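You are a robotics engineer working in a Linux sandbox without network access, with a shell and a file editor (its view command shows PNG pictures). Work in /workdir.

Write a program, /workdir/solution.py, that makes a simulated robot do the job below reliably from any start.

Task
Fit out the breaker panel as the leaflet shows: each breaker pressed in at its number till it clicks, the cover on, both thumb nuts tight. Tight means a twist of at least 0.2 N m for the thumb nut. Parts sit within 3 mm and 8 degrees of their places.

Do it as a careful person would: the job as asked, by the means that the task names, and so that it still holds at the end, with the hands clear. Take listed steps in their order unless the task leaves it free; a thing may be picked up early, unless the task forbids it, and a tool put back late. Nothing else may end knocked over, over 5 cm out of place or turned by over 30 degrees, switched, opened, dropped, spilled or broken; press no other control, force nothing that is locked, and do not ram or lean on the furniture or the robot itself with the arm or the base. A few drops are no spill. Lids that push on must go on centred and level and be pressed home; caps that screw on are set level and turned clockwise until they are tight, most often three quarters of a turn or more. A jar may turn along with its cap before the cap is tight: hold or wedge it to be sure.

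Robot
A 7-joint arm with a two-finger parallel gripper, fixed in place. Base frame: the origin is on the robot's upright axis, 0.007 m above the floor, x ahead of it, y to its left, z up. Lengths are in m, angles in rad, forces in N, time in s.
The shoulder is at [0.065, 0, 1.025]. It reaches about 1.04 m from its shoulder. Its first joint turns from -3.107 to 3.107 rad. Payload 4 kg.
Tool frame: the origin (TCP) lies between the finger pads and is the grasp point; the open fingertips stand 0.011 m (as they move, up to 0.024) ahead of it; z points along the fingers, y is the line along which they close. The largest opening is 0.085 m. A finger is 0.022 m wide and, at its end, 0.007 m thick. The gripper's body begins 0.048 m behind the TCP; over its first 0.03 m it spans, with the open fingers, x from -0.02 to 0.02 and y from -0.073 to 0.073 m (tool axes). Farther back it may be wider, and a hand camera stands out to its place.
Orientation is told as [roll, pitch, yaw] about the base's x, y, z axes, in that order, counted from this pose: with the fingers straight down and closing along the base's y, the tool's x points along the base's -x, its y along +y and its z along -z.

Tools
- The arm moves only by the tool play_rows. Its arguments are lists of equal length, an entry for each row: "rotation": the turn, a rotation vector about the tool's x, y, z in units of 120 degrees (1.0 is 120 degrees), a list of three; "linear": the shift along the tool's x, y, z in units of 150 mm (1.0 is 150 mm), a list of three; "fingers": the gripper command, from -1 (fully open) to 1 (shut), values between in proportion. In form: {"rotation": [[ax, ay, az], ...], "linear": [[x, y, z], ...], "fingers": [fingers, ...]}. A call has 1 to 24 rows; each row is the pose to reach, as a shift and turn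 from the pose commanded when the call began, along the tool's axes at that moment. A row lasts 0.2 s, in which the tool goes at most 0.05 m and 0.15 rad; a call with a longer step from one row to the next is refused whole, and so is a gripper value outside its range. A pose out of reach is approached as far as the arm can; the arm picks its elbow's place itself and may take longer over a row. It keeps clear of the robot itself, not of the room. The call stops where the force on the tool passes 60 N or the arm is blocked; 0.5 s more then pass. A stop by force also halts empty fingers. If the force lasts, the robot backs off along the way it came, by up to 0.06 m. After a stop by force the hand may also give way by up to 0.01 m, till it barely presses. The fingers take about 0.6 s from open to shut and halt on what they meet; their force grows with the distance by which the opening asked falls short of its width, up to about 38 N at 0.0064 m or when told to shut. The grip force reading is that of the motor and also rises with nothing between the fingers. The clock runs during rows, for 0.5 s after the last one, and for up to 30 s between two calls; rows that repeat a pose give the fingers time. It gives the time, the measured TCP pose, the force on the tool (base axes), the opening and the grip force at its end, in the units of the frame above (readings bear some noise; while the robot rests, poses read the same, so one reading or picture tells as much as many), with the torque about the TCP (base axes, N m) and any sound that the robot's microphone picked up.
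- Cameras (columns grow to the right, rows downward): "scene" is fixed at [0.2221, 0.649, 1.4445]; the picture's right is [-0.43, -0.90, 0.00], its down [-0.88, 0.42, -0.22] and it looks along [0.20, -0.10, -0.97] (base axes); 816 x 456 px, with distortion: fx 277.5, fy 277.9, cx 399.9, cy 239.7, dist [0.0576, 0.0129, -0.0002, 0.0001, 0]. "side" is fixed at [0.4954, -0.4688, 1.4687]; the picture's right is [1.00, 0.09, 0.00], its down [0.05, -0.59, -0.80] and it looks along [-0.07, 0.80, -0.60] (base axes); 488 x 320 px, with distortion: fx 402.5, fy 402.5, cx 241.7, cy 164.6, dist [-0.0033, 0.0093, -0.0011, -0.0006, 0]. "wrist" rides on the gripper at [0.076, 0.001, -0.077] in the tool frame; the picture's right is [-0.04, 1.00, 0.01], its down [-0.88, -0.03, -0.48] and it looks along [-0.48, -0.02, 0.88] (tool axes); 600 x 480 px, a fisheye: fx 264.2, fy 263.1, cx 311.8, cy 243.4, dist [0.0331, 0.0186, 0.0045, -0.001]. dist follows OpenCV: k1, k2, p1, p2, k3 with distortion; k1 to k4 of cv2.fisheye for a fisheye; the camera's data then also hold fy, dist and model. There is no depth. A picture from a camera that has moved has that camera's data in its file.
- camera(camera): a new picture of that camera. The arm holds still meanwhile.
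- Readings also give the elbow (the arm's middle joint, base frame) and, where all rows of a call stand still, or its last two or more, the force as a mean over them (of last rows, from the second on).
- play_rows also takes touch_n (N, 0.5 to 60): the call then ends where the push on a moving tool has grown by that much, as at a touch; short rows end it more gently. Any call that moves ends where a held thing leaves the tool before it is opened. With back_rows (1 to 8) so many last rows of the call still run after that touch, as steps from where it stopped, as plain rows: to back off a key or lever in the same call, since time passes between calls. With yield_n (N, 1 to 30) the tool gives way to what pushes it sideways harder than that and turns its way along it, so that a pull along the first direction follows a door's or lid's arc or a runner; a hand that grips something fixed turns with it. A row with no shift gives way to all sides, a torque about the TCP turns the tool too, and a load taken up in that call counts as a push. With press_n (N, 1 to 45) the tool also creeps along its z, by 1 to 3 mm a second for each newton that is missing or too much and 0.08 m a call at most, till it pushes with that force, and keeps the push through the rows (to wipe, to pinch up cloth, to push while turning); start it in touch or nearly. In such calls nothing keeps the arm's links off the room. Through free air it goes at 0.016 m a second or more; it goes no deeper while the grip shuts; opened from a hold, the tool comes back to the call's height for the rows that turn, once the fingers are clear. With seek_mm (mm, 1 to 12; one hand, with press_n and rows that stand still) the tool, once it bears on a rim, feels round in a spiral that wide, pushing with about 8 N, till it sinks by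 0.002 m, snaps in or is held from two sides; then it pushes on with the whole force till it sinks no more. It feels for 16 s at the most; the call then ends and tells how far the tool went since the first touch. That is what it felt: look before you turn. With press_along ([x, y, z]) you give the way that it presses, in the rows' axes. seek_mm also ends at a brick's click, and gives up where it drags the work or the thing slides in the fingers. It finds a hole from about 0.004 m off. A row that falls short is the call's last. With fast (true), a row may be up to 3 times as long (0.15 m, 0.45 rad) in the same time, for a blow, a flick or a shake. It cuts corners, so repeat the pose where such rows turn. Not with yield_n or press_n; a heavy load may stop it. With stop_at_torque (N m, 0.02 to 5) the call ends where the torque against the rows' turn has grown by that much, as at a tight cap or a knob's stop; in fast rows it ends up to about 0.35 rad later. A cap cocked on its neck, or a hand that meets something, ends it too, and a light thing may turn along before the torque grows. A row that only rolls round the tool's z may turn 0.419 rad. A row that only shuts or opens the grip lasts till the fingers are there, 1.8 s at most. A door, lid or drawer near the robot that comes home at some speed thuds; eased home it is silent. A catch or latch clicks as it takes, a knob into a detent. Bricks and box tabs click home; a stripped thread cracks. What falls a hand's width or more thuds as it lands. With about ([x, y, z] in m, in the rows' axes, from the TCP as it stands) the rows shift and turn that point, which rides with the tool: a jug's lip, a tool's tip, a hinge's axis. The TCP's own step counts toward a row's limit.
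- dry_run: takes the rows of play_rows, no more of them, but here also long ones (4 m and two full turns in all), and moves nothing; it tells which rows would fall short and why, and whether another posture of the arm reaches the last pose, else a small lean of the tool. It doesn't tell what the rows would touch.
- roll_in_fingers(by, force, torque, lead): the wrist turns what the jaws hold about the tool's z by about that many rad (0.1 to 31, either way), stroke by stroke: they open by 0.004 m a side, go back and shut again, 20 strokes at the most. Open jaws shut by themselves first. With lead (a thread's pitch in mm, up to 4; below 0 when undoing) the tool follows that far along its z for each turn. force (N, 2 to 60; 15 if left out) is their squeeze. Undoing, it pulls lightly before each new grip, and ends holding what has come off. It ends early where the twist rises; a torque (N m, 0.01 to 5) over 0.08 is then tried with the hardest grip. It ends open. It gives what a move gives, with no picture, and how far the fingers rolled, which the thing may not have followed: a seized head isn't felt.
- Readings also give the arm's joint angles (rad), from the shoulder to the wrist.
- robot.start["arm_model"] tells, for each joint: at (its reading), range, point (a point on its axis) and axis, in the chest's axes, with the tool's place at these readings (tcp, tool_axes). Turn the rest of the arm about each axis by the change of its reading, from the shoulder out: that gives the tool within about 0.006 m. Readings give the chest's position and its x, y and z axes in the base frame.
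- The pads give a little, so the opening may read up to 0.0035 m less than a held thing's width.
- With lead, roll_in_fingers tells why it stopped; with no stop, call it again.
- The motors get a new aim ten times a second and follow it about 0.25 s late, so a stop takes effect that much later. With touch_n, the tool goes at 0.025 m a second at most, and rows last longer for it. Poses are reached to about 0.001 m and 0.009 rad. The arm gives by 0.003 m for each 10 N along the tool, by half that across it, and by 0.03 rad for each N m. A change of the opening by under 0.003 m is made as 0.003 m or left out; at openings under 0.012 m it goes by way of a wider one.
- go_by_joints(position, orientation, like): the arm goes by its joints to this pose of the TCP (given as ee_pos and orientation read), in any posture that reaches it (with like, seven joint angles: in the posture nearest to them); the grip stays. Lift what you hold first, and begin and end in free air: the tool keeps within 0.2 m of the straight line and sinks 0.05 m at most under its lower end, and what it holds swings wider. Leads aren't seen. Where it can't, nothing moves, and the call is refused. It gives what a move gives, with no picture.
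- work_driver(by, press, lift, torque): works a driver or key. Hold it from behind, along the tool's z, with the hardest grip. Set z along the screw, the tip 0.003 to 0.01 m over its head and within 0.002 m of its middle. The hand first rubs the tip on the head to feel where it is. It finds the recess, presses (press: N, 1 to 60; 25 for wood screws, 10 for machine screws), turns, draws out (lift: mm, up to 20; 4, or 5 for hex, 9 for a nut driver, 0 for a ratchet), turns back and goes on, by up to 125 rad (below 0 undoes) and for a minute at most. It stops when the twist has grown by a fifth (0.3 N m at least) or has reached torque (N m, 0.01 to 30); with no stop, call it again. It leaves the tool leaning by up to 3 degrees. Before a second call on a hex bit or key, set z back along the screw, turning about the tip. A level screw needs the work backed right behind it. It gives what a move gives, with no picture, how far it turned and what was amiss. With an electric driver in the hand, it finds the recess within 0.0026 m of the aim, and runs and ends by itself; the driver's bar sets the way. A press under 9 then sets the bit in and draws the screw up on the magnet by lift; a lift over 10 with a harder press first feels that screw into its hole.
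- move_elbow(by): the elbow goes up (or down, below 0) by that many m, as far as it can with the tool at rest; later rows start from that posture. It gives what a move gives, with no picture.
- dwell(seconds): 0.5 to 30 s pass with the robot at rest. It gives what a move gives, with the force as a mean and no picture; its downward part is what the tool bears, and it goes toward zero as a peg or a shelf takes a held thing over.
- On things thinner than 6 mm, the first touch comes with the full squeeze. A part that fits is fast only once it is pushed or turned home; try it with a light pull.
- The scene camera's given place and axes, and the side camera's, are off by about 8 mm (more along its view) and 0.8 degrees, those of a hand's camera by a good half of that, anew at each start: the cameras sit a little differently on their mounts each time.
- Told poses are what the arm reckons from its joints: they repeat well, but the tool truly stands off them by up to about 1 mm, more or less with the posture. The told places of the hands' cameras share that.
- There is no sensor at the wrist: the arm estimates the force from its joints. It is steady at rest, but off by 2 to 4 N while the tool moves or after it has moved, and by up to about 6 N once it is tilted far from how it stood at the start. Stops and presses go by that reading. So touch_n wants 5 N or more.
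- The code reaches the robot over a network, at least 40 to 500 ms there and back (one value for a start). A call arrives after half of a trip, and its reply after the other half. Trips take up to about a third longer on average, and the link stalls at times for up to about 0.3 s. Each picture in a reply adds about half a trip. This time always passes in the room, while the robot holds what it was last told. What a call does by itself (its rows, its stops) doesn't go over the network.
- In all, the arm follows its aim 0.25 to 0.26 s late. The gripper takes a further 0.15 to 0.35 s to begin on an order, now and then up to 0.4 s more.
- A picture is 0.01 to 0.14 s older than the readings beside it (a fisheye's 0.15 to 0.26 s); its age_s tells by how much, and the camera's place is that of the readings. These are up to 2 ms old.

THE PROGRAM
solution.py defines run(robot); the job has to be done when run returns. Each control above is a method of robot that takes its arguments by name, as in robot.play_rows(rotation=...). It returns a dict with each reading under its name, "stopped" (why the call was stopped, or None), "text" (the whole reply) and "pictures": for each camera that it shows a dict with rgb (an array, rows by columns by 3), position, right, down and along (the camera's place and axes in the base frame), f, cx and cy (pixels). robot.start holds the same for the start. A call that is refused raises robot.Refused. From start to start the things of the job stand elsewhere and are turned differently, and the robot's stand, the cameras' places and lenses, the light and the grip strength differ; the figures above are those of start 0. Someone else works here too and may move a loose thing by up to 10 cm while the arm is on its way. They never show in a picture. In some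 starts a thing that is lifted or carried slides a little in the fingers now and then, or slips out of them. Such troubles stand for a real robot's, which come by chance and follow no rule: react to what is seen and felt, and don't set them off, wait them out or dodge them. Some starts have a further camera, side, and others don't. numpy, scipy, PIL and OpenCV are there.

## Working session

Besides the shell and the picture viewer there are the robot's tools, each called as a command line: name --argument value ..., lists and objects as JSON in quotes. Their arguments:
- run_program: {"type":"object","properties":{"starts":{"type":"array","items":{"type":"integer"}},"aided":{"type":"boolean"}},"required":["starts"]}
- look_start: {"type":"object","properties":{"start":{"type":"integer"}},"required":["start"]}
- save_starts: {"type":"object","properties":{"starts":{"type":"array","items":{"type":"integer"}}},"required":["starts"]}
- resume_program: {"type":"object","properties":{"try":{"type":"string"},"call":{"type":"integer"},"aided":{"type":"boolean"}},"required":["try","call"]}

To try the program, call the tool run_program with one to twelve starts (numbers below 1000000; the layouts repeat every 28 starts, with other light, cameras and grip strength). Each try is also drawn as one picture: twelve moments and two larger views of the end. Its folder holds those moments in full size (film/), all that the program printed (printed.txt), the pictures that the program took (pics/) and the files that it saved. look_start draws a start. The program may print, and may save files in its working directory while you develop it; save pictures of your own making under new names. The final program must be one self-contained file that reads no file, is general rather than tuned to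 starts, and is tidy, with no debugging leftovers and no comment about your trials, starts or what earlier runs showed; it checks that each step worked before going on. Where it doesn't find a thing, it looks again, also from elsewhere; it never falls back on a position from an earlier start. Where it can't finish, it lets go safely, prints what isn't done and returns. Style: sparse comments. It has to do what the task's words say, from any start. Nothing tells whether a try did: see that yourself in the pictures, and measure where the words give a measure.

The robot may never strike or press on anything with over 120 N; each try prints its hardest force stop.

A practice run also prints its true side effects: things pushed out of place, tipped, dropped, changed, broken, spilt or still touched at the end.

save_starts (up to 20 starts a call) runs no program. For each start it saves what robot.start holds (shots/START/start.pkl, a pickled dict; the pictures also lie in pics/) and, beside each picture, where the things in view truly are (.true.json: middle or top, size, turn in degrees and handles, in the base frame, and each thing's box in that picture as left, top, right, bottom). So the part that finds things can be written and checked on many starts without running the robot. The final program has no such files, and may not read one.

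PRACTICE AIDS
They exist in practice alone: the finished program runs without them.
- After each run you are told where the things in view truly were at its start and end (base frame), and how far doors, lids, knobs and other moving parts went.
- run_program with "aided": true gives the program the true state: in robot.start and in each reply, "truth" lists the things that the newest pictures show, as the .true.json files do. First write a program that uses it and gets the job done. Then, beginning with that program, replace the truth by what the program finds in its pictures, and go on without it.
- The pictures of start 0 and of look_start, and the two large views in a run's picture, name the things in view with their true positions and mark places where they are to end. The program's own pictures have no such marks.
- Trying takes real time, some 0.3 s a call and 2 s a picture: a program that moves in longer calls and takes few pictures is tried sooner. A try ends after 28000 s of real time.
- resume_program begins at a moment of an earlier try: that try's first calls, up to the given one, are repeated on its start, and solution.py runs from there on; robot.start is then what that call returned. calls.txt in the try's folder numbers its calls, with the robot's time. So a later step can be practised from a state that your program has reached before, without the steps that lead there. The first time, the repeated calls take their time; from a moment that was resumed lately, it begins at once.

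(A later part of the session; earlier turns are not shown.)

```bash
cd /workdir && sed -n 340,800p final.py
```

```text
    """The share of the thing's edges that the pictures bear out."""
    hits = [np.zeros(4)]
    for view in views:
        points, _, offsets = trace(view, thing, others, 3)
        hits.append(np.nan_to_num(np.exp(-.5 * (offsets / (.5 + .16 / norm(points - view.eye[:3, 3]))) ** 2)))
    return np.concatenate(hits).mean()


RESTING = (.01, .01, .0005, 0, 0, .2)
TUMBLED = dict(slack=(.02, .02, .02, .3, .3, .3), reaches=(14, 10, 7, 4, 3, 3))


def fit(views, thing, others=(), slack=RESTING, reaches=(7, 4, 3), calibrate=False):
    """Move the thing onto its edges in the pictures; slack is the doubt in its shift and turn.

    With calibrate, its scale and the camera's mount are measured too. Each view may be slightly off by itself.
    """
    thing, mount = thing.at(thing.frame), views[0].mount
    shake = ([.0004] * 3 + [.001] * 3) * len(views)
    spread = np.r_[slack, np.array([.05] + [.005] * 3 + [.01] * 3) * calibrate, np.array(shake) * (len(views) > 1)]
    done = np.zeros(len(spread))
    for reach in reaches:
        rows, errors = [], []
        for k, view in enumerate(views):
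            points, across, offsets = trace(view, thing, others, reach)
            found = ~np.isnan(offsets)
            points, across, eye = points[found], across[found], view.eye
            pull = np.stack([((view.project(points + 1e-5 * axis) - view.project(points)) * across).sum(1) / 1e-5
                             for axis in (X, Y, Z)], 1)
            lever, swing = points - thing.frame[:3, 3], np.cross(pull, points - eye[:3, 3])
            row = np.zeros((len(points), len(spread)))
            row[:, :13] = np.c_[pull, np.cross(lever, pull), (lever * pull).sum(1),
                                -pull @ eye[:3, :3], swing @ eye[:3, :3]]
            row[:, 13 + 6 * k:19 + 6 * k] = np.c_[-pull, swing]
            rows.append(row * spread)
            errors.append(offsets[found])
        rows, errors, step = np.concatenate(rows), np.concatenate(errors), np.zeros(len(spread))
        for width in reach * np.array([1, .5, .3, .2, .15, .15]):
            weighted = rows.T / (1 + ((errors - rows @ step) / width) ** 2)
            step = np.linalg.solve(weighted @ rows + np.eye(len(step)), weighted @ errors - done)
        done[:13] += step[:13]
        step = step * spread
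        thing.frame, thing.scale = moved(thing.frame, step[:3], step[3:6]), thing.scale * (1 + step[6])
        mount.frame = mount.frame @ pose(step[7:10], turn(step[10:13]))
    return thing


def edge_field(shades, valid):
    """Colour gradients, levelled so that faint and strong edges count nearly alike."""
    smooth = cv2.GaussianBlur(shades, (0, 0), 1.)
    slopes = [cv2.Sobel(smooth, cv2.CV_32F, *order, scale=1 / 8) for order in ((1, 0), (0, 1))]
    size = np.sqrt((slopes[0] ** 2 + slopes[1] ** 2).sum(2) + .1 ** 2)
    gain = (cv2.erode(valid.astype(np.uint8), np.ones((5, 5))) / size)[..., None]
    return [slope * gain for slope in slopes]


def search(view, models, span, step, others=()):
    """Slide each model up to span over the table; gives (score, thing) for its best place."""
    origin, centre = view.eye[:3, 3], np.mean([model.centre for model in models], 0)
    shadow = np.concatenate([model.outline for model in models]) - origin
    shadow = origin + shadow * (centre[2] - origin[2]) / np.minimum(shadow[:, 2:], -.02)
    half, margin = int(np.abs(shadow - centre).max() / step) + 4, int(span / step)

    def grid(n):
        return centre + step * np.dstack([*np.meshgrid(*[np.arange(-n, n + 1)] * 2), np.zeros((2 * n + 1,) * 2)])

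    ground = grid(half + margin)
    pixels = view.project(ground)
    in_front = cast(others, origin, unit(ground - origin).reshape(-1, 3))[0].reshape(ground.shape[:2])
    valid = sample(view.clear, pixels) * (in_front > norm(ground - origin))
    blur = max(.4, .4 * step * view.focal[0] / norm(centre - origin))
    seen = edge_field(np.log(sample(cv2.GaussianBlur(view.rgb, (0, 0), blur), pixels) + 5), valid)
    rays, found = unit(grid(half) - origin), []
    for model in models:
        paint = cast([model], origin, rays.reshape(-1, 3))[1].reshape(rays.shape[:2])
        drawn = edge_field(SHADES[paint], paint != VAGUE)
        score = sum(cv2.matchTemplate(a, b, cv2.TM_CCORR) for a, b in zip(seen, drawn))
        _, best, _, (column, row) = cv2.minMaxLoc(score / (sum((d ** 2).sum() for d in drawn) + 5))
        found.append((best, model.at(moved(model.frame, step * np.array([column - margin, row - margin, 0])))))
    return found


def ranked(found):
    return sorted(found, key=lambda entry: -entry[0])


def spun(thing, spot, count, faces=(np.eye(3),)):
    return [thing.laid(spot, turn(Z * k * 2 * np.pi / count) @ face) for face in faces for k in range(count)]


# ---------------------------------------------------------------- finding things

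SURE, LEAFLET_LEAN = .68, .53
UPRIGHT, OVERTURNED = np.eye(3), turn(X * np.pi)
SIDES = (turn(Y * np.pi / 2), turn(-Y * np.pi / 2))
ENDS = (turn(X * np.pi / 2), turn(-X * np.pi / 2))


def best_views(views, point, radius, count):
    """The pictures that show the surroundings of a point best."""
    ring = point + radius * np.array([X, Y, -X, -Y, 0 * Z])
    rated = [(view.shows(ring).mean() ** 2 * view.steepness(point) / norm(view.eye[:3, 3] - point), view)
             for view in views if view.shows(point)[0] and view.steepness(point) > .45]
    return [view for _, view in sorted(rated, key=lambda entry: -entry[0])[:count]]


def best_fit(views, guesses, others=(), **options):
    fitted = [fit(views, guess, others, **options) for guess in guesses]
    return ranked((support(views, thing, others), thing) for thing in fitted)[0]


def best_free_fit(views, guesses, others, **options):
    """The best fit that is not sunk into the other things or into the table, on which the first of them stands."""
    def free(thing):
        boxes = thing.world(thing.shape.corners)
        cores = (boxes + boxes.mean(1, keepdims=True)) / 2
        return thing.bottom > others[0].bottom - .008 and Obstacles(others).distances(cores.reshape(-1, 3)).min() > 0

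    fitted = [fit(views, guess, others, **options) for guess in guesses]
    return ranked((support(views, thing, others) if free(thing) else 0, thing) for thing in fitted)[0]


def find_panel(view):
    guesses = []
    for height in np.arange(.69, .8, .025):
        models = spun(Thing('bed', pose()), view.on_level(view.middle - [0, 90], height), 60)
        guesses += ranked(search(view, models, .25, .005))[:2]
    guesses = [Thing('panel', moved(guess.frame, 0, spin)) for _, guess in guesses for spin in (0 * Z, np.pi * Z)]
    score, panel = best_fit([view], guesses, slack=(.02, .02, .02, 0, 0, .2), reaches=(8, 5, 3, 3))
    return panel if score > .48 and view.shows(panel.world(panel.shape.points)).mean() > .6 else None


def patches(view, table, mask, others, paints):
    """Where the mask's small patches lie over the table, leaving out what the other things show in these paints."""
    mask = mask * view.clear
    mask[mask > 0] = ~np.isin(cast(others, view.eye[:3, 3], view.rays(np.argwhere(mask)[:, ::-1]))[1], paints)
    mask = cv2.morphologyEx(cv2.morphologyEx(mask, cv2.MORPH_OPEN, np.ones((3, 3))), cv2.MORPH_CLOSE, np.ones((7, 7)))
    _, _, stats, middles = cv2.connectedComponentsWithStats(mask)
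    spots = view.on_level(middles[1:], table + .035)
    areas = stats[1:, cv2.CC_STAT_AREA] * (norm(spots - view.eye[:3, 3]) / view.focal[0]) ** 2
    return spots[(areas > 1.2e-4) & (areas < 6e-3)]


def colour_spots(view, table, others, amps):
    rgb = cv2.GaussianBlur(view.rgb, (0, 0), 1.)
    red, blue = (np.log((rgb[..., k] + 8) / (rgb[..., 1] + 8)) for k in (0, 2))
    light = rgb.sum(2) * view.clear
    red -= np.median(red[light >= np.percentile(light, 85)])
    mask = {30: (red < -.27) & (blue < -.1), 15: (blue > .18) & (blue - red > .42)}.get(amps, red > .26)
    return patches(view, table, mask, others, (RED, BLUE, GREEN, ORANGE, VAGUE))


def dark_spots(view, table, others, paints=(BLACK, DARK, WALL, VAGUE)):
    light = cv2.GaussianBlur(view.rgb, (0, 0), 1.).max(2)
    size = int(.04 * view.focal[0] / (view.eye[2, 3] - table - .07))
    mask = light < .58 * cv2.morphologyEx(light, cv2.MORPH_CLOSE, np.ones((size, size)))
    mask = cv2.morphologyEx(mask.astype(np.uint8), cv2.MORPH_OPEN, np.ones((size // 12 * 2 + 1,) * 2))
    return patches(view, table, mask, others, paints)


def in_work_area(spot, panel):
    x, y, _ = apply(inverse(panel.frame), spot)
    return abs(x) < .66 and -.28 < y < .42 and norm(spot[:2] - SHOULDER[:2]) < 1.02


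def hidden(view, spot, others):
    towards = spot - view.eye[:3, 3]
    return cast(others, view.eye[:3, 3], unit(towards)[None])[0][0] < norm(towards)


def distinct(found, least):
    """Of (score, thing) pairs, the good ones that don't take a better one's place."""
    kept = []
    for score, thing in ranked(found):
        if score > least and all(norm(thing.centre - other.centre) > .7 * min(thing.radius, other.radius)
                                 for _, other in kept):
            kept.append((score, thing))
    return kept


def find_breakers(views, panel, others, wanted):
    table, found = panel.frame[2, 3], []
    spots = [(view.steepness(spot), view, wanted & alike, spot)
             for view, alike in itertools.product(views, ({20, 40}, {30}, {15})) if wanted & alike
             for spot in colour_spots(view, table, others, min(alike)) if in_work_area(spot, panel)]
    for steepness, view, ratings, spot in ranked(spots):
        sure = [thing for _, thing in distinct(found, SURE)]
        if steepness < .6 or hidden(view, spot, [*others, *sure]) or \
                any(norm((thing.centre - spot)[:2]) < .04 for thing in sure):
            continue
        guesses = []
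        for amps, face in itertools.product(ratings, (UPRIGHT, *SIDES)):
            models = spun(Thing(amps, pose(), panel.scale), np.r_[spot[:2], table], 30, [face])
            guesses += ranked(search(view, models, .05, .0025))[:2]
        guesses = [guess for score, guess in ranked(guesses)[:6] if score > .45]
        if guesses:
            found.append(best_free_fit(best_views(views, spot, .05, 3) or [view], guesses, [*others, *sure]))
    return distinct(found, .45)


def find_cover(views, panel, others):
    found, model = [], Thing('cover', pose(), panel.scale)
    for view in views:
        models = spun(model, view.on_level(view.middle - [0, 90], panel.frame[2, 3]), 72)
        for _, guess in ranked(search(view, models, .22, .004, others))[:2]:
            chosen = best_views(views, guess.centre, .12, 3)
            if chosen and in_work_area(guess.centre, panel) and not hidden(chosen[0], guess.frame[:3, 3], others):
                turned = guess.at(moved(guess.frame, guess.frame[:3, 1] * sum(HANDLES) * MM, np.pi * Z))
                found.append(best_fit(chosen, [guess, turned], others, reaches=(9, 6, 4, 3)))
    return distinct(found, .45)[:1]


def darkness(views, nut):
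    """How much darker the nut is than what lies around it."""
    ratios = []
    for view in views:
        rim = cv2.convexHull(view.project(nut.world(nut.shape.points)).astype(np.float32))[:, 0]
        middle = (rim.min(0) + rim.max(0)) / 2
        inside, outside = sample(view.rgb, middle + np.multiply.outer([.65, 1.4], rim - middle)).max(2) + 5
        ratios.append(np.percentile(outside, 45) / np.percentile(inside, 85))
    return np.log(np.median(ratios))


def find_nuts(views, panel, others):
    found, model, table = [], Thing('nut', pose(), panel.scale), panel.frame[2, 3]
    for view in views:
        size = .009 * view.focal[0] / (view.eye[2, 3] - table)
        grey = np.log(view.rgb.mean(2) + 8)
        dip = cv2.GaussianBlur(grey, (0, 0), 2 * size) - cv2.GaussianBlur(grey, (0, 0), .6 * size)
        peaks = (dip == cv2.dilate(dip, np.ones((15, 15)))) & (dip > .15) & (view.clear > 0)
        for spot in view.on_level(np.argwhere(peaks)[:, ::-1], table + .01):
            chosen = [other for other in best_views(views, spot, .02, 4) if not hidden(other, spot, others)]
            if chosen and in_work_area(spot, panel) and not hidden(view, spot, others):
                score, nut = best_free_fit(chosen, [model.laid(np.r_[spot[:2], table], UPRIGHT)], others)
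                if darkness(chosen, nut) > .3:
                    found.append((score, nut))
    return distinct(found, .55)


def meeting_points(views, panel, spots_in, width, count):
    """The points over the work where most views' lines of sight to their spots meet."""
    lines = [(view.eye[:3, 3], unit(spots_in(view) - view.eye[:3, 3])) for view in views]
    points = [np.zeros((0, 3))]
    for (first, a), (second, b) in itertools.combinations(lines, 2):
        crossings, gaps = triangulate(first, a[:, None], second, b[None])
        points.append(crossings[(gaps < width) & (abs(crossings[..., 2] - panel.frame[2, 3] - .075) < .08)])
    points, kept = np.concatenate(points), []
    votes = sum(np.exp(-(norm(np.cross((points - eye)[:, None], rays)) / width) ** 2).max(1, initial=0)
                for eye, rays in lines)
    for point in points[np.argsort(-votes)]:
        if in_work_area(point, panel) and all(norm(point - other) > 3 * width for other in kept):
            kept.append(point)
    return kept[:count]


def triangulate(first, a, second, b):
    """Where rays a from the first eye pass rays b from the second, and how closely."""
    normal, base = np.cross(a, b), second - first
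    distance = (np.cross(base, b) * normal).sum(-1) / (norm(normal) ** 2 + 1e-12)
    return first + a * distance[..., None], abs(unit(normal) @ base)


def tumbled(thing, anchor, point, fineness, count):
    """The thing with its anchor at the point, every way up and turned every way round."""
    ups = [up for up in itertools.product(range(-fineness, fineness + 1), repeat=3) if np.abs(up).max() == fineness]
    faces = [Rotation.align_vectors([Z], [up])[0].as_matrix() for up in ups]
    return [model.at(moved(model.frame, point - model.world(anchor))) for model in spun(thing, point, count, faces)]


def find_fallen_breakers(views, panel, others, amps):
    """Breakers that may lie any way up and on other things; they are found by their caps."""
    found, cap = [], pose(CAP_MIDDLE * panel.scale)
    for point in meeting_points(views, panel, lambda view: colour_spots(view, panel.frame[2, 3], others, amps), .018, 3):
        chosen = best_views(views, point, .05, 6)
        if len(chosen) < 2 or distinct(found, SURE):
            continue
        models = tumbled(Thing(amps, pose(), panel.scale), CAP_MIDDLE, point, 2, 20)
        scores = [search(view, models, .012, .003, others) for view in chosen[:3]]
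        guesses = ranked((sum(score for score, _ in entries), entries[0][1]) for entries in zip(*scores))
        breaker = best_free_fit(chosen, [guess for _, guess in guesses[:20]], others, **TUMBLED)[1]
        found.append(best_free_fit(chosen, [breaker.at(breaker.frame @ cap @ pose(rotation=way) @ inverse(cap))
                                            for way in Rotation.create_group('O').as_matrix()], others, **TUMBLED))
    return distinct(found, .5)


def find_fallen_cover(views, panel, others):
    """The cover where it lies on other things or leans on them; it is found by its two handles."""
    found, span = [], np.ptp(HANDLES) * MM * panel.scale
    points = meeting_points(views, panel, lambda view: dark_spots(view, panel.frame[2, 3], others, [VAGUE]), .008, 14)
    for far, near in itertools.permutations(points, 2):
        chosen = best_views(views, (far + near) / 2, .12, 4)
        if chosen and abs(norm(far - near) - span) < .012:
            y = unit(far - near)
            level = pose(far, np.c_[unit(np.cross(y, Z)), y, unit(Z - y * y[2])])
            back = pose(np.array([0, -HANDLES[0], -11]) * MM * panel.scale)
            found.append(best_free_fit(chosen, [Thing('cover', level @ pose(rotation=turn(Y * tilt)) @ back, panel.scale)
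                                                for tilt in np.linspace(-.75, .75, 11)], others, **TUMBLED))
    return distinct(found, .5)[:1]


def find_fallen_nuts(views, panel, others):
    found, model = [], Thing('nut', pose(), panel.scale)
    for point in meeting_points(views, panel, lambda view: dark_spots(view, panel.frame[2, 3], others), .006, 6):
        chosen = [view for view in best_views(views, point, .02, 6) if not hidden(view, point, others)]
        if len(chosen) > 1:
            score, nut = best_free_fit(chosen, tumbled(model, Z * .009, point, 1, 1), others, **TUMBLED)
            found.append((score * (darkness(chosen, nut) > .3), nut))
    return distinct(found, .6)


def find_leaflet(first, second, panel):
    """Triangulate the print in two pictures and wrap a stepped wedge around it."""
    greys = [view.rgb.mean(2).astype(np.uint8) for view in (first, second)]
    here = cv2.goodFeaturesToTrack(greys[0], 600, .01, 5, mask=first.clear)[:, 0]
    there = second.project(first.on_level(here, panel.frame[2, 3] + .07)).astype(np.float32)
    there, tracked, _ = cv2.calcOpticalFlowPyrLK(*greys, here, there, winSize=(15, 15), maxLevel=2,
                                                 flags=cv2.OPTFLOW_USE_INITIAL_FLOW)
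    points, gaps = triangulate(first.eye[:3, 3], first.rays(here), second.eye[:3, 3], second.rays(there))
    points = apply(inverse(panel.frame), points[(tracked[:, 0] > 0) & (gaps < .002)])
    points = points[(points[:, 1] > .1) & (points[:, 2] > .01) & (norm(points) < .7)]
    lean = np.tan(LEAFLET_LEAN)
    spins = np.arange(-.8, .8, .01)
    backs = np.c_[-np.sin(spins), np.cos(spins), np.full(len(spins), -lean)] @ points.T
    votes = np.abs(backs[:, None] - np.arange(.1, .5, .003)[:, None]) < .008
    k, j = np.unravel_index(votes.sum(2).argmax(), votes.shape[:2])
    if votes[k, j].sum() < 25:
        return None
    frame = pose(rotation=turn(Z * spins[k])) @ pose(Y * np.median(backs[k, votes[k, j]]))
    across = apply(inverse(frame), points[votes[k, j]])[:, 0] / MM
    across = across[np.abs(across - np.median(across)) < 290]
    left, right = [across.min(), across.max()] + np.array([-1, 1]) * max(15, 420 - np.ptp(across))
    steps = [box(left, right, (z - 12) * lean, 200, 0, z) for z in range(25, 301, 25)]
    return Thing('leaflet', panel.frame @ frame, shape=Shape(steps))


# ---------------------------------------------------------------- the arm

def from_polar(bearing, radius, height, roll, outward=0., sideways=0.):
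    """A tool pose about the shoulder; with no roll, the camera is on the far side of the hand."""
    heading = turn(Z * bearing)
    return pose(np.r_[SHOULDER[:2] + radius * heading[:2, 0], height],
                heading @ turn([sideways, -outward, 0]) @ turn(Z * (np.pi + roll)) @ DOWN)


def to_polar(frame):
    x, y, _ = frame[:3, 3] - SHOULDER
    axes = turn(-Z * np.arctan2(y, x)) @ frame[:3, :3]
    lean = unit(np.array([axes[1, 2], -axes[0, 2], 0])) * np.arccos(np.clip(-axes[2, 2], -1, 1))
    level = turn(-lean) @ axes[:, 0]
    return np.array([np.arctan2(y, x), np.hypot(x, y), frame[2, 3], np.arctan2(level[1], level[0]), -lean[1], lean[0]])


def wrist_of(frame):
    return frame[..., :3, 3] - HAND * frame[..., :3, 2] - SHOULDER


def strain(frame):
    """Near 0 for an easy pose, 1 and more for one that the arm should not be sent to; takes stacks of poses too."""
    wrist = wrist_of(frame)
    stretch = norm(wrist)
    elbow = np.arccos(np.clip((stretch ** 2 - UPPER_ARM ** 2 - FOREARM ** 2) / (2 * UPPER_ARM * FOREARM), -1, 1))
    pitch = np.arccos(wrist[..., 2] / stretch) + np.arctan2(np.sin(elbow), FOREARM / UPPER_ARM + np.cos(elbow))
    outward, upward = np.einsum('...i,...ij->...j', unit(wrist[..., :2]), frame[..., :2, :3]), frame[..., 2, :3]
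    forearm = outward * np.sin(pitch)[..., None] + upward * np.cos(pitch)[..., None]
    bend, roll = np.arccos(np.clip(forearm[..., 2], -1, 1)), np.arctan2(forearm[..., 1], forearm[..., 0])
    inward = outward[..., 2] * np.cos(pitch) - upward[..., 2] * np.sin(pitch)
    twist = np.arccos(np.clip(inward / (np.sin(bend) + 1e-9), -1, 1))
    return np.max([9 * ((stretch < .27) | (stretch > .731)), (stretch - .69) / .041, (.36 - stretch) / .09,
                   (bend - 1.75) / .24, (.6 - bend) / .4, (abs(roll) - 1.9) / .85, (twist - 1.7) / .7], 0)


def between(start, goal, step=.045):
    shift, spin = goal[:3, 3] - start[:3, 3], turn_of(goal[:3, :3] @ start[:3, :3].T)
    count = int(max(norm(shift) / step, norm(spin) / .14)) + 1
    return [moved(start, shift * k / count, spin * k / count) for k in range(1, count + 1)]


def stations(keys):
    """Polar poses, a row apart, along a path that runs straight from key to key in polar terms."""
    path = []
    for a, b in zip(keys, keys[1:]):
        d = b - a
        count = int(max(norm(d[:3] * [max(a[1], b[1]), 1, 1]) / .035, (abs(d[0] + d[3]) + norm(d[4:])) / .125) + .99)
        path += [a + d * k / count for k in range(1, count + 1)]
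    return path or keys[-1:]


def sweep(keys):
    return [from_polar(*station) for station in stations(keys)]


class Arm:
    def __init__(self, robot):
        self.robot, self.popped = robot, False
        self.note(robot.start)
        self.aim, self.jaws = self.frame, WIDEST
        picture = robot.start.get('pictures', {}).get('wrist') or robot.camera(camera='wrist')['pictures']['wrist']
        self.mount = Mount(inverse(self.frame) @ camera_frame(picture))

    def note(self, reply):
        self.frame = pose(reply['ee_pos'], Rotation.from_euler('xyz', reply['orientation']).as_matrix() @ DOWN)
        self.force, self.twist, self.opening = np.array(reply['contact_force']), reply['ft_torque'][2], reply['opening']
        self.heard, self.wrist_angle = str(reply.get('heard') or ''), reply['joint angles'][6]
        self.popped |= 'pop' in self.heard
        self.stopped = reply.get('stopped') or ('out of reach' if 'out of reach' in reply.get('text', '') else '')

    def orders(self, rows):
        spins = [np.zeros(3)]
        for row in rows:
            spin = turn_of(row[:3, :3])
            spins.append(spin + 2 * np.pi * unit(spin) * round((spins[-1] - spin) @ unit(spin) / (2 * np.pi)))
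        return dict(rotation=(spins[1:] / np.radians(120)).tolist(),
                    linear=[(row[:3, 3] / .15).tolist() for row in rows],
                    fingers=[float(np.clip(1 - 2 * self.jaws / WIDEST, -1, 1))] * len(rows))

    def allows(self, path):
        rows, stride = [inverse(self.aim) @ frame for frame in path], len(path) // 24 + 1
        try:
            return not any('fall short' in self.robot.dry_run(**self.orders(rows[k::stride]))['text']
                           for k in range(stride))
        except self.robot.Refused:
            return False

    def send(self, rows, **options):
        try:
            self.note(self.robot.play_rows(**self.orders(rows), **options))
        except self.robot.Refused as refusal:
            raise Setback(f'a move was refused: {refusal}') from None
        self.aim = self.frame if self.stopped else self.aim @ rows[-1]
        if 'left the tool' in self.stopped:
            raise Setback('the part slipped out of the fingers')
        return not self.stopped

    def play(self, frames, **options):
        """Go through the poses; tells whether the tool got to the last one."""
        frames = [row for a, b in zip([self.aim] + frames, frames) for row in between(a, b)]
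        return all(self.send([inverse(self.aim) @ frame for frame in frames[first:first + 24]], **options)
                   for first in range(0, len(frames), 24))

    def roll(self, jaws, angle, step=.41, **options):
        """Set the jaws, then turn about the tool's axis."""
        self.jaws = jaws
        return self.send([pose(rotation=turn(Z * a)) for a in np.linspace(0, angle, int(abs(angle) / step) + 2)],
                         **options)

    def glide(self, goal, step=.03, **options):
        return self.play(between(self.aim, goal, step), **options)

    def follow(self, path):
        """A move through free air."""
        self.aim = self.frame
        if not self.play(path + path[-1:]):
            raise Setback(f'the arm stopped on its way: {self.stopped}')

    def settle(self, goal):
        """Go to a pose in free air and take out what the arm falls short of it."""
        for _ in range(3):
            self.follow(between(self.frame, goal, .02))
            miss = inverse(goal) @ self.frame
            if norm(miss[:3, 3]) < .0004 and norm(turn_of(miss[:3, :3])) < .003:
                break
```

```bash
cd /workdir && sed -n 800,1250p final.py
```

```text
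                break

    def swing(self, goal):
        """Go towards a pose high over the table, as far as the arm can."""
        here, self.aim = to_polar(self.frame), self.frame
        here[3] += 2 * np.pi * round((self.wrist_angle - here[3]) / (2 * np.pi))
        path = sweep([here, to_polar(goal)])
        while path and not self.allows(path):
            del path[-3:]
        if not self.play(path + path[-1:]) and 'force' in self.stopped:
            raise Setback(f'the arm stopped on its way: {self.stopped}')

    def set_jaws(self, opening):
        self.jaws = opening
        self.play([self.aim] * 2)

    def look(self):
        return View(self.robot.camera(camera='wrist')['pictures']['wrist'], self.mount, self.opening)

    def vantage(self, target, distance, roll, outward=0., sideways=0.):
        """The tool pose that puts the target in the free part of the picture."""
        axes = from_polar(*to_polar(pose(target))[:3], roll, outward, sideways)[:3, :3]
        return pose(target - axes @ (self.mount.frame[:3, 3] + distance * np.array([-.15, 0, 1])), axes)


# ---------------------------------------------------------------- planning

Grip = collections.namedtuple('Grip', 'cost frame width opening')
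Move = collections.namedtuple('Move', 'cost grip target')
LOOK_HEIGHT, LIFT_HEIGHT = .075, .03
LEANS = np.radians([0, 12, -12, 24, -24, 36, -36, 45, -45, 54, -54])

# Ways to hold a part: cost, closing axis, width, middle, and a plane that the fingertips stay beyond.
BY_CAP = (0, Y, 42, (0, 0, 52), (Z, 45.5))
BREAKER_HOLDS = [BY_CAP, (.6, Y, 74, (0, 0, 28), (Z, 12)), (1.2, Y, 74, (0, 0, 16), (-Z, -32)),
                 (.7, Z, 44, (0, 28, 22), (Y, 23)), (.9, Z, 45, (0, -28, 22.5), (-Y, 23))]
COVER_HOLDS = [(.3 * k, Y, 12, (0, y, 8), (Z, 3.5)) for k, y in enumerate(HANDLES)]
NUT_HOLDS = [(0, turn(Z * k * np.pi / 8) @ X, NUT_WIDTH, (0, 0, 9), fence)
             for fence in ((Z, 4), (-Z, -12)) for k in range(8)]


def holds_of(kind):
    if kind in CAPS:
        width = 2 * CAPS[kind][1] + .6
        return BREAKER_HOLDS + [(.4, X, width, (0, 0, 36), (Z, 12)), (1., X, width, (0, 0, 16), (-Z, -32))]
    return COVER_HOLDS if kind == 'cover' else NUT_HOLDS


def cheapest(options):
    return sorted(filter(None, options), key=lambda option: option.cost)


class Obstacles:
    def __init__(self, things):
        self.axes, self.middles, self.halves, self.caution = map(np.array, zip(*(
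            (thing.frame[:3, :3], thing.world((part.low + part.high) / 2), (part.high - part.low) * thing.scale / 2,
             [2.3 if thing.kind == 'leaflet' else 1]) for thing in things for part in thing.shape.bulk)))

    def distances(self, points, boxes=slice(None)):
        local = (points - self.middles[boxes, None]) @ self.axes[boxes]
        return norm(np.maximum(np.abs(local) - self.halves[boxes, None], 0))

    def clear(self, mover, margin):
        ends, margins = mover.world(mover.shape.corners[:, ::7]), margin * self.caution
        near = self.distances(ends.mean(1)) < margins + .006 + norm(ends[:, 0] - ends[:, 1]) / 2
        return all((self.distances(mover.world(part.skin[0]), boxes) > margins[boxes] + part.skin[1]).all()
                   for part, boxes in zip(mover.shape.bulk, near.T) if boxes.any())


def hand_at(frame, opening, closing_to=None):
    reach = tip_ahead(closing_to) - tip_ahead(opening) if closing_to else 0
    return Thing('hand', frame @ pose(Z * reach), shape=hand_shape(round(opening / MM)))


def backed(frame, distance):
    """A grip's pose drawn back as steeply as the fingers can pass the thing."""
    return moved(frame, distance * unit(Z - frame[:3, 1] * frame[2, 1]))


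def grips(thing, holds=None, leans=LEANS):
    """Tool poses, in the thing's frame, that take it as it lies."""
    up, scale, itself = thing.frame[2, :3], thing.scale * MM, Obstacles([thing])
    floor = thing.bottom - thing.frame[2, 3] + .003
    for hold, lean, sign in itertools.product(holds or holds_of(thing.kind), leans, (1, -1)):
        cost, axis, width, middle, (fence, limit) = hold
        along, width = turn(axis * lean) @ unit(axis * (axis @ up) - up), width * scale
        if abs(axis @ up) > .6 or along @ fence > .02:
            continue
        axes = np.c_[np.cross(sign * axis, along), sign * axis, along]
        for extra, depth in ((0, .01), (.1, .004), (.4, -.003)):
            tip = np.multiply(middle, scale) + along * depth
            for normal, least in ((fence, limit * scale), (up, floor)):
                tip += normal * max(0, least + .011 * abs(normal @ axes[:, 0]) - normal @ tip)
            frame = pose(tip - along * tip_ahead(width), axes)
            if thing.kind == 'nut' or itself.clear(hand_at(thing.frame @ frame, width + .004, width), 0):
                yield Grip(cost + extra, frame, width, None)
            if thing.kind == 'cover' or along @ fence < -.9:
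                break


def suited(options, thing, face):
    """The grips in which the thing can be set down on this face."""
    laid = thing.laid(0 * Z, face).frame
    return [grip for grip in options
            if (laid @ grip.frame)[2, 2] < -.55 and hand_at(laid @ grip.frame, grip.width).bottom > .002]


def fitting_grips(part):
    """The grips in which a part can be put into its place."""
    if part.kind == 'nut':
        return list(grips(part, NUT_HOLDS, [0]))
    options = grips(part, leans=LEANS[:5]) if part.kind == 'cover' else grips(part, [BY_CAP], [0])
    return [grip._replace(cost=grip.cost + effort + 2 * norm(grip.frame[:2, 2]) + .3 * (1 - grip.frame[0, 0]))
            for grip in options for effort in [strain(part.frame @ grip.frame)] if effort < 1]


def effort_at(frame):
    """The strain at a grip and over it; infinite where that is too much."""
    worst = np.maximum(strain(frame), strain(pose(Z * LOOK_HEIGHT) @ frame))
    return np.where(worst < 1, worst, np.inf)


def raised(polar, height):
    """A polar pose at another height, drawn in as far as the arm's reach asks."""
    polar = np.r_[polar[:2], height, polar[3:]]
    while norm(wrist_of(from_polar(*polar))) > .73 and polar[1] > .3:
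        polar[1] -= .004
    return polar


class Planner(Obstacles):
    """Chooses grips, places to set things down and paths, clear of the given things."""

    def __init__(self, things, arm, table, ground, misses):
        """ground is an outline that surely lies on the table; misses are the tool poses of grips that went wrong."""
        super().__init__(things)
        self.arm, self.table, self.ground, self.misses = arm, table, ground, misses

    def usable(self, thing, grip):
        """The grip with its opening and full cost for the thing as it lies, or None."""
        frame, found = thing.frame @ grip.frame, None
        cost = grip.cost + effort_at(frame) + .5 * sum(np.abs(frame - miss).max() < .03 for miss in self.misses)
        for extra, spare, margin in ((.9, .009, .0015), (.3, .014, .004), (0, .022, .008)) if cost < np.inf else ():
            opening = min(WIDEST, grip.width + spare)
            hands = [hand_at(frame, opening, grip.width)]
            hands += [hand_at(backed(frame, distance), opening) for distance in (.02, .04) if abs(frame[2, 1]) > .05]
            if hands[0].bottom < self.table + .0015 or not all(self.clear(hand, margin) for hand in hands):
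                break
            found = grip._replace(cost=cost + extra, opening=opening)
        return found

    def picks(self, thing, options):
        return cheapest(self.usable(thing, grip) for grip in options)

    def ways(self, start, goal, opening=WIDEST, load=None):
        """Paths that go up, across and down again, as low as there is room; load is a thing in the tool's frame."""
        def passable(keys, margin=.012):
            path = [from_polar(*keys[0])] + sweep(keys)
            return strain(np.array(path)).max() < max(1.1, strain(start) + .1) and \
                all(self.free(frame, opening, load, margin) for frame in path)

        a, b = to_polar(start), to_polar(goal)
        ends = [b + [0, 0, 0, wind, 0, 0] for wind in (0, 2 * np.pi, -2 * np.pi) if abs(b[3] + wind - a[3]) < 6.2]
        for via_middle, end in itertools.product((False, True), ends):
            for height in np.clip(a[2], b[2], b[2] + .05) + np.array([0, .012, .025, .05, .08, .12, .17, .22]):
                keys = [raised(a, max(a[2], height)), raised(end, height)]
                if via_middle:
                    keys[1:1] = [np.r_[key[0], np.clip(key[1], .46, .56), key[2:4], 0, 0] for key in keys]
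                if not passable(keys):
                    continue
                # A load stays close over the table until it has to be raised.
                high = stations(keys) if load and height > a[2] + .02 else []
                low = list(itertools.takewhile(lambda key: passable([key], .02), (raised(key, a[2]) for key in high)))
                while low and not passable([low[-1], high[len(low) - 1]], .02):
                    low.pop()
                if low:
                    rise = [from_polar(*key) for key in low] + sweep([low[-1], high[len(low) - 1]])
                    yield rise + [from_polar(*key) for key in high[len(low) - 1:]] + sweep([keys[-1], end])
                yield sweep([a, *keys, end])
                break

    def route(self, goal, opening=WIDEST, load=None):
        return next(filter(self.arm.allows, self.ways(self.arm.frame, goal, opening, load)), None)

    def free(self, frame, opening, load, margin=.012):
        movers = [hand_at(frame, opening)] + ([load.at(frame @ load.frame)] if load else [])
        return all(mover.bottom > self.table + margin and self.clear(mover, margin) for mover in movers)

    def approaches(self, thing, grip):
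        return self.ways(self.arm.frame, moved(thing.frame @ grip.frame, Z * LOOK_HEIGHT))

    def feasible(self, thing, grip, target=None):
        """Whether the arm can get to the grip, and on from there to the target."""
        start, carries = thing.frame @ grip.frame, [[]]
        if target:
            end = target.frame @ grip.frame
            carries = [path + [end] for path in self.ways(moved(start, Z * LIFT_HEIGHT), moved(end, Z * LIFT_HEIGHT),
                                                          grip.width, thing.at(inverse(grip.frame)))]
        return any(self.arm.allows(approach + [start] + carry)
                   for approach in self.approaches(thing, grip) for carry in carries)

    def spots(self, thing, keep_off):
        """Places on the table, with a cost that favours near and roomy ones."""
        shifts = np.array(list(itertools.product(*[np.arange(-.6, .61, .02)] * 2, [0])))
        points = np.r_[thing.centre[:2], self.table] + shifts
        room = self.distances(points).min(0) - thing.radius
        if keep_off:
            room[Obstacles(keep_off).distances(points + Z * .04).min(0) < thing.radius + .04] = -1
        costs, found = 3 * norm(shifts) + 12 * np.maximum(0, .04 - room), []
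        for k in np.argsort(costs):
            if len(found) < 14 and room[k] > -.4 * thing.radius and .33 < norm(points[k, :2] - SHOULDER[:2]) < .8 and \
                    cv2.pointPolygonTest(self.ground, points[k, :2].tolist(), True) > .03 and \
                    all(norm(points[k] - spot) > .05 for _, spot in found):
                found.append((costs[k], points[k]))
        return found

    def transfers(self, thing, picks, spots, face, next_grips, onward):
        """Moves that set the thing down on this face where one of the next grips can take it, about cheapest first.

        onward gives the cheapest way on from a target and its usable next grips, or None.
        """
        picks = suited(picks, thing, face)[:10]
        if not (picks and spots and next_grips):
            return
        costs, targets = zip(*((cost + .15 * norm(turn_of(target.frame[:3, :3] @ thing.frame[:3, :3].T)), target)
                               for cost, spot in spots for target in spun(thing, spot, 16, [face])))
        frames = np.array([target.frame for target in targets])[:, None]
        now, later = (effort_at(frames @ [grip.frame for grip in options]) + [grip.cost for grip in options]
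                      for options in (picks, next_grips))
        hopes = (now.T + costs + later.min(1)).T

        @functools.cache
        def way_on(k):
            options = self.clear(targets[k], .012) and self.picks(targets[k], next_grips)
            return options and onward(targets[k], options)

        found = []
        for k, j in zip(*np.unravel_index(np.argsort(hopes, None), hopes.shape)):
            while found and (found[0].cost < hopes[k, j] + .1 or len(found) > 40):
                yield found.pop(0)
            if hopes[k, j] == np.inf or way_on.cache_info().currsize > 80:
                break
            placed = self.usable(targets[k], picks[j])
            if placed and way_on(k):
                grip = placed._replace(opening=min(placed.opening, picks[j].opening))
                found = cheapest(found + [Move(costs[k] + placed.cost + way_on(k).cost, grip, targets[k])])
        yield from found

    def regrip(self, thing, place, keep_off=()):
        """Stand the thing up where it can be taken for fitting, or else lay it where it can be stood up."""
        def stand_up(thing, picks, spots):
            return self.transfers(thing, picks, spots, UPRIGHT, fitting, lambda _, options: options[0])

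        def stand_up_there(target, options):
            return next(stand_up(target, options, [(.5, np.r_[target.centre[:2], self.table])]), None)

        def first_feasible(moves):
            tries = collections.Counter()
            for move in moves:
                tries[id(move.grip.frame)] += 1
                if tries[id(move.grip.frame)] in (1, 4, 12) and self.feasible(thing, move.grip, move.target):
                    return move
            return None

        fitting, spots = fitting_grips(thing.at(place)), self.spots(thing, keep_off)
        picks = [grip for grip in self.picks(thing, grips(thing))
                 if self.free(moved(thing.frame @ grip.frame, Z * LOOK_HEIGHT), WIDEST, None, .004)]
        moves = cheapest([first_feasible(stand_up(thing, picks, spots))])
        others = [SIDES[0] @ turn(Z * k * np.pi / 8) for k in range(16)] if thing.kind == 'nut' else ENDS
        for faces, enough in ((SIDES, 2.7), (others, 6)) if thing.kind != 'cover' else ():
            faces = [face for face in faces if (not moves or moves[0].cost > enough) and suited(picks, thing, face)]
            for face in faces[:4]:
                next_grips = cheapest(suited(grips(thing.laid(0 * Z, face)), thing, UPRIGHT))[:24]
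                options = self.transfers(thing, picks, spots, face, next_grips, stand_up_there)
                moves = cheapest(moves + [first_feasible(options)])
        return moves[0] if moves else None

    def next_move(self, thing, place):
        """Take the thing for fitting if that can be done as it lies."""
        def rolling(grip):
            end = 0 if thing.kind == 'nut' else to_polar(place @ grip.frame)[3]
            return grip._replace(cost=grip.cost + .1 * abs(to_polar(thing.frame @ grip.frame)[3] - end))

        for grip in self.picks(thing, map(rolling, fitting_grips(thing.at(place)))) if thing.frame[2, 2] > .7 else ():
            if self.feasible(thing, grip):
                return Move(grip.cost, grip, None)
        return self.regrip(thing, place)


# ---------------------------------------------------------------- the job

STEPS = [*((amps, (x, 0, SEAT_Z)) for amps, x in SEATS), ('cover', (0, 0, RIM_Z)),
         *(('nut', (*stud, RIM_Z + PLATE_Z)) for stud in STUDS)]
ATTEMPTS = 8
TIGHT, STROKE = .2, 1.2
CAMERA_RIGHT = -np.pi / 2
ARCS = [(.58, CAMERA_RIGHT, np.linspace(-.7, 1., 6)), (.5, -CAMERA_RIGHT, np.linspace(.7, -1., 6)),
        (.64, 0, np.linspace(-.85, .85, 6))]
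NUDGES = np.array([(0, 0, 0), (0, 0, 0), (1, 0, 0), (0, 1, 0), (0, -1, 0), (-1, 0, 0),
                   (1, 1, 0), (1, -1, 0), (-1, 1, 0), (-1, -1, 0)]) * 1.2 * MM


def name_of(kind):
    return f'{kind} A breaker' if kind in CAPS else kind


def apart(a, b):
    """The most that any corner, or end of a nut's axis, lies apart between two poses of a thing."""
    points = corners(a.shape.low, a.shape.high) * (Z if a.kind == 'nut' else 1)
    return norm(a.world(points) - b.world(points)).max()


class Job:
    def __init__(self, robot):
        self.arm = Arm(robot)
        self.steps = list(STEPS)
        self.panel = self.ground = self.held = self.source = None
        self.leaflet, self.loose, self.misses = [], [], []

    @property
    def table(self):
        return self.panel.frame[2, 3]

    def others(self, *without):
        return [self.panel, *self.leaflet, *(thing for thing in self.loose if thing not in without)]

    def planner(self, *without):
        return Planner(self.others(*without), self.arm, self.table, self.ground, self.misses)

    def place_of(self, offset, panel=None):
        panel = panel or self.panel
        return panel.frame @ pose(np.multiply(offset, MM * panel.scale))

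    # ---- looking around

    def look_from(self, frame):
        self.arm.swing(frame)
        return self.arm.look()

    def viewpoint(self, target, distance, quarter_turns, outward, sideways):
        choices = [self.arm.vantage(target, distance, quarter_turns * np.pi / 2, outward + more, sideways)
                   for more in np.arange(0, 1, .08)]
        return min(choices, key=lambda frame: max(.5, strain(frame)))

    def measure_panel(self):
        """Find the panel and the leaflet, and from several sides the panel's pose and size and the camera's mount."""
        arm = self.arm
        start = np.clip(to_polar(arm.frame)[0], -1, 1)
        for radius, step in itertools.product((.48, .58), (0, 1, 2, -1, -2)):
            views = [self.look_from(from_polar(start + step * np.copysign(.5, .3 - start), radius, 1.07, CAMERA_RIGHT))]
            panel = find_panel(views[0])
            if not panel:
                continue
            views += [self.look_from(self.viewpoint(panel.centre, .24, *angles)) for angles in (
                (-1, -.3, 0), (-1, .1, .45), (-1, 0, 0), (-1, .1, -.45), (0, .1, -.45), (0, .1, .45), (1, -.3, 0), (1, .15, 0))]
            views += [self.look_from(self.viewpoint(panel.centre, .38, 1, 0, 0)), *self.look_at_leaflet(panel, .12)]
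            panel = fit(views, panel, slack=(.02, .02, .03, 0, 0, .1), reaches=(20, 14, 9, 6, 4, 3, 3), calibrate=True)
            if support(views, panel) > .5:
                leaflet = find_leaflet(*views[-2:], panel) or find_leaflet(*self.look_at_leaflet(panel, .07), panel)
                self.panel, self.leaflet = panel, [leaflet] if leaflet else []
                return
            arm.mount.frame = arm.mount.told
        raise Setback('the panel was not found')

    def look_at_leaflet(self, panel, beyond):
        bearing, radius, height = to_polar(pose(panel.frame[:3, 3]))[:3]
        return [self.look_from(from_polar(bearing + side, radius + beyond, height + .33, 0, .3)) for side in (-.04, .04)]

    def look_around(self, spot, distance):
        views = []
        for angles in ((0, 0, 0), (-1, 0, .4), (-1, .45, 0), (0, .1, -.45), (1, 0, -.3), (1, -.4, 0)):
            goal, planner = self.viewpoint(np.r_[spot[:2], self.table + .04], distance, *angles), self.planner()
            path = planner.free(goal, WIDEST, None) and planner.route(goal)
            if path:
                self.arm.follow(path)
                views.append(self.arm.look())
        self.rise()
        return views

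    def survey(self, *places):
        """Find the parts that are still to be fitted; look closer and from more sides as long as any is in doubt."""
        found, views, bearing = [], [], to_polar(pose(self.panel.centre))[0]
        for radius, roll, offsets in ARCS:
            views += [self.look_from(from_polar(bearing + offset, radius, self.table + .31, roll, 1.5 * (radius - .5)))
                      for offset in offsets]
            self.find(found, views)
            for place in [*(thing.centre for thing in self.loose if thing not in self.best_of(found, SURE)), *places]:
                if self.missing(found):
                    self.find(found, self.look_around(place, .34 if 'cover' in self.missing(found) else .25) or views)
            if len(self.loose) == len(self.steps):
                break
            places = [self.panel.centre] if places and len(views) == len(offsets) else []
        if self.ground is None:
            feet = np.concatenate([thing.outline for thing in self.others()])
            self.ground = cv2.convexHull(feet[:, :2].astype(np.float32))

    def wanted(self):
        return collections.Counter(kind for kind, _ in self.steps)

    def best_of(self, found, least):
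        things = [thing for _, thing in distinct(found, least)]
        return [thing for kind, count in self.wanted().items()
                for thing in [thing for thing in things if thing.kind == kind][:count]]

    def missing(self, found):
        return set(self.wanted() - collections.Counter(thing.kind for thing in self.best_of(found, SURE)))

    def find(self, found, views):
        """Add to the (score, thing) pairs what the views show of the missing parts."""
        def add(kinds, finder, *more):
            if self.missing(found) & kinds:
                found.extend(finder(views, self.panel, [self.panel, *self.leaflet, *self.best_of(found, SURE)], *more))

        add(set(CAPS), find_breakers, self.missing(found))
        add({'cover'}, find_cover)
        add({'cover'}, find_fallen_cover)
        for amps in CAPS:
            add({amps}, find_fallen_breakers, amps)
        add({'nut'}, find_nuts)
        add({'nut'}, find_fallen_nuts)
        self.loose = self.best_of(found, .5)

    # ---- taking and carrying

    def travel(self, goal):
        arm = self.arm
        if not self.held:
            arm.jaws = WIDEST
        path = self.planner().route(goal, arm.opening if self.held else WIDEST, self.held)
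        if not path:
            raise Setback('there is no free way')
        arm.follow(path)
        self.check_grip()

    def check_grip(self):
        if self.held and abs(self.arm.opening + .001 - self.source[1].width) > .004:
            raise Setback(f'the {name_of(self.held.kind)} is not in the fingers as it should be')

    def close_look(self, thing):
        """The thing's pose from where the hand is now."""
        view, others = self.arm.look(), self.others(thing)
        score, seen = best_fit([view], [thing], others, reaches=(12, 7, 4, 3))
        if thing.kind != 'cover':
            twin = pose(Z * .0158 * thing.scale, OVERTURNED) if thing.kind == 'nut' else pose(rotation=turn(Z * np.pi))
            rival = best_fit([view], [seen.at(seen.frame @ twin)], others)
            score, seen = rival if rival[0] > score + .1 * (thing.kind == 'nut') else (score, seen)
        if score < .45:
            raise Setback(f'the {name_of(thing.kind)} is not where it was')
        return seen

    def pick(self, thing, grip):
```

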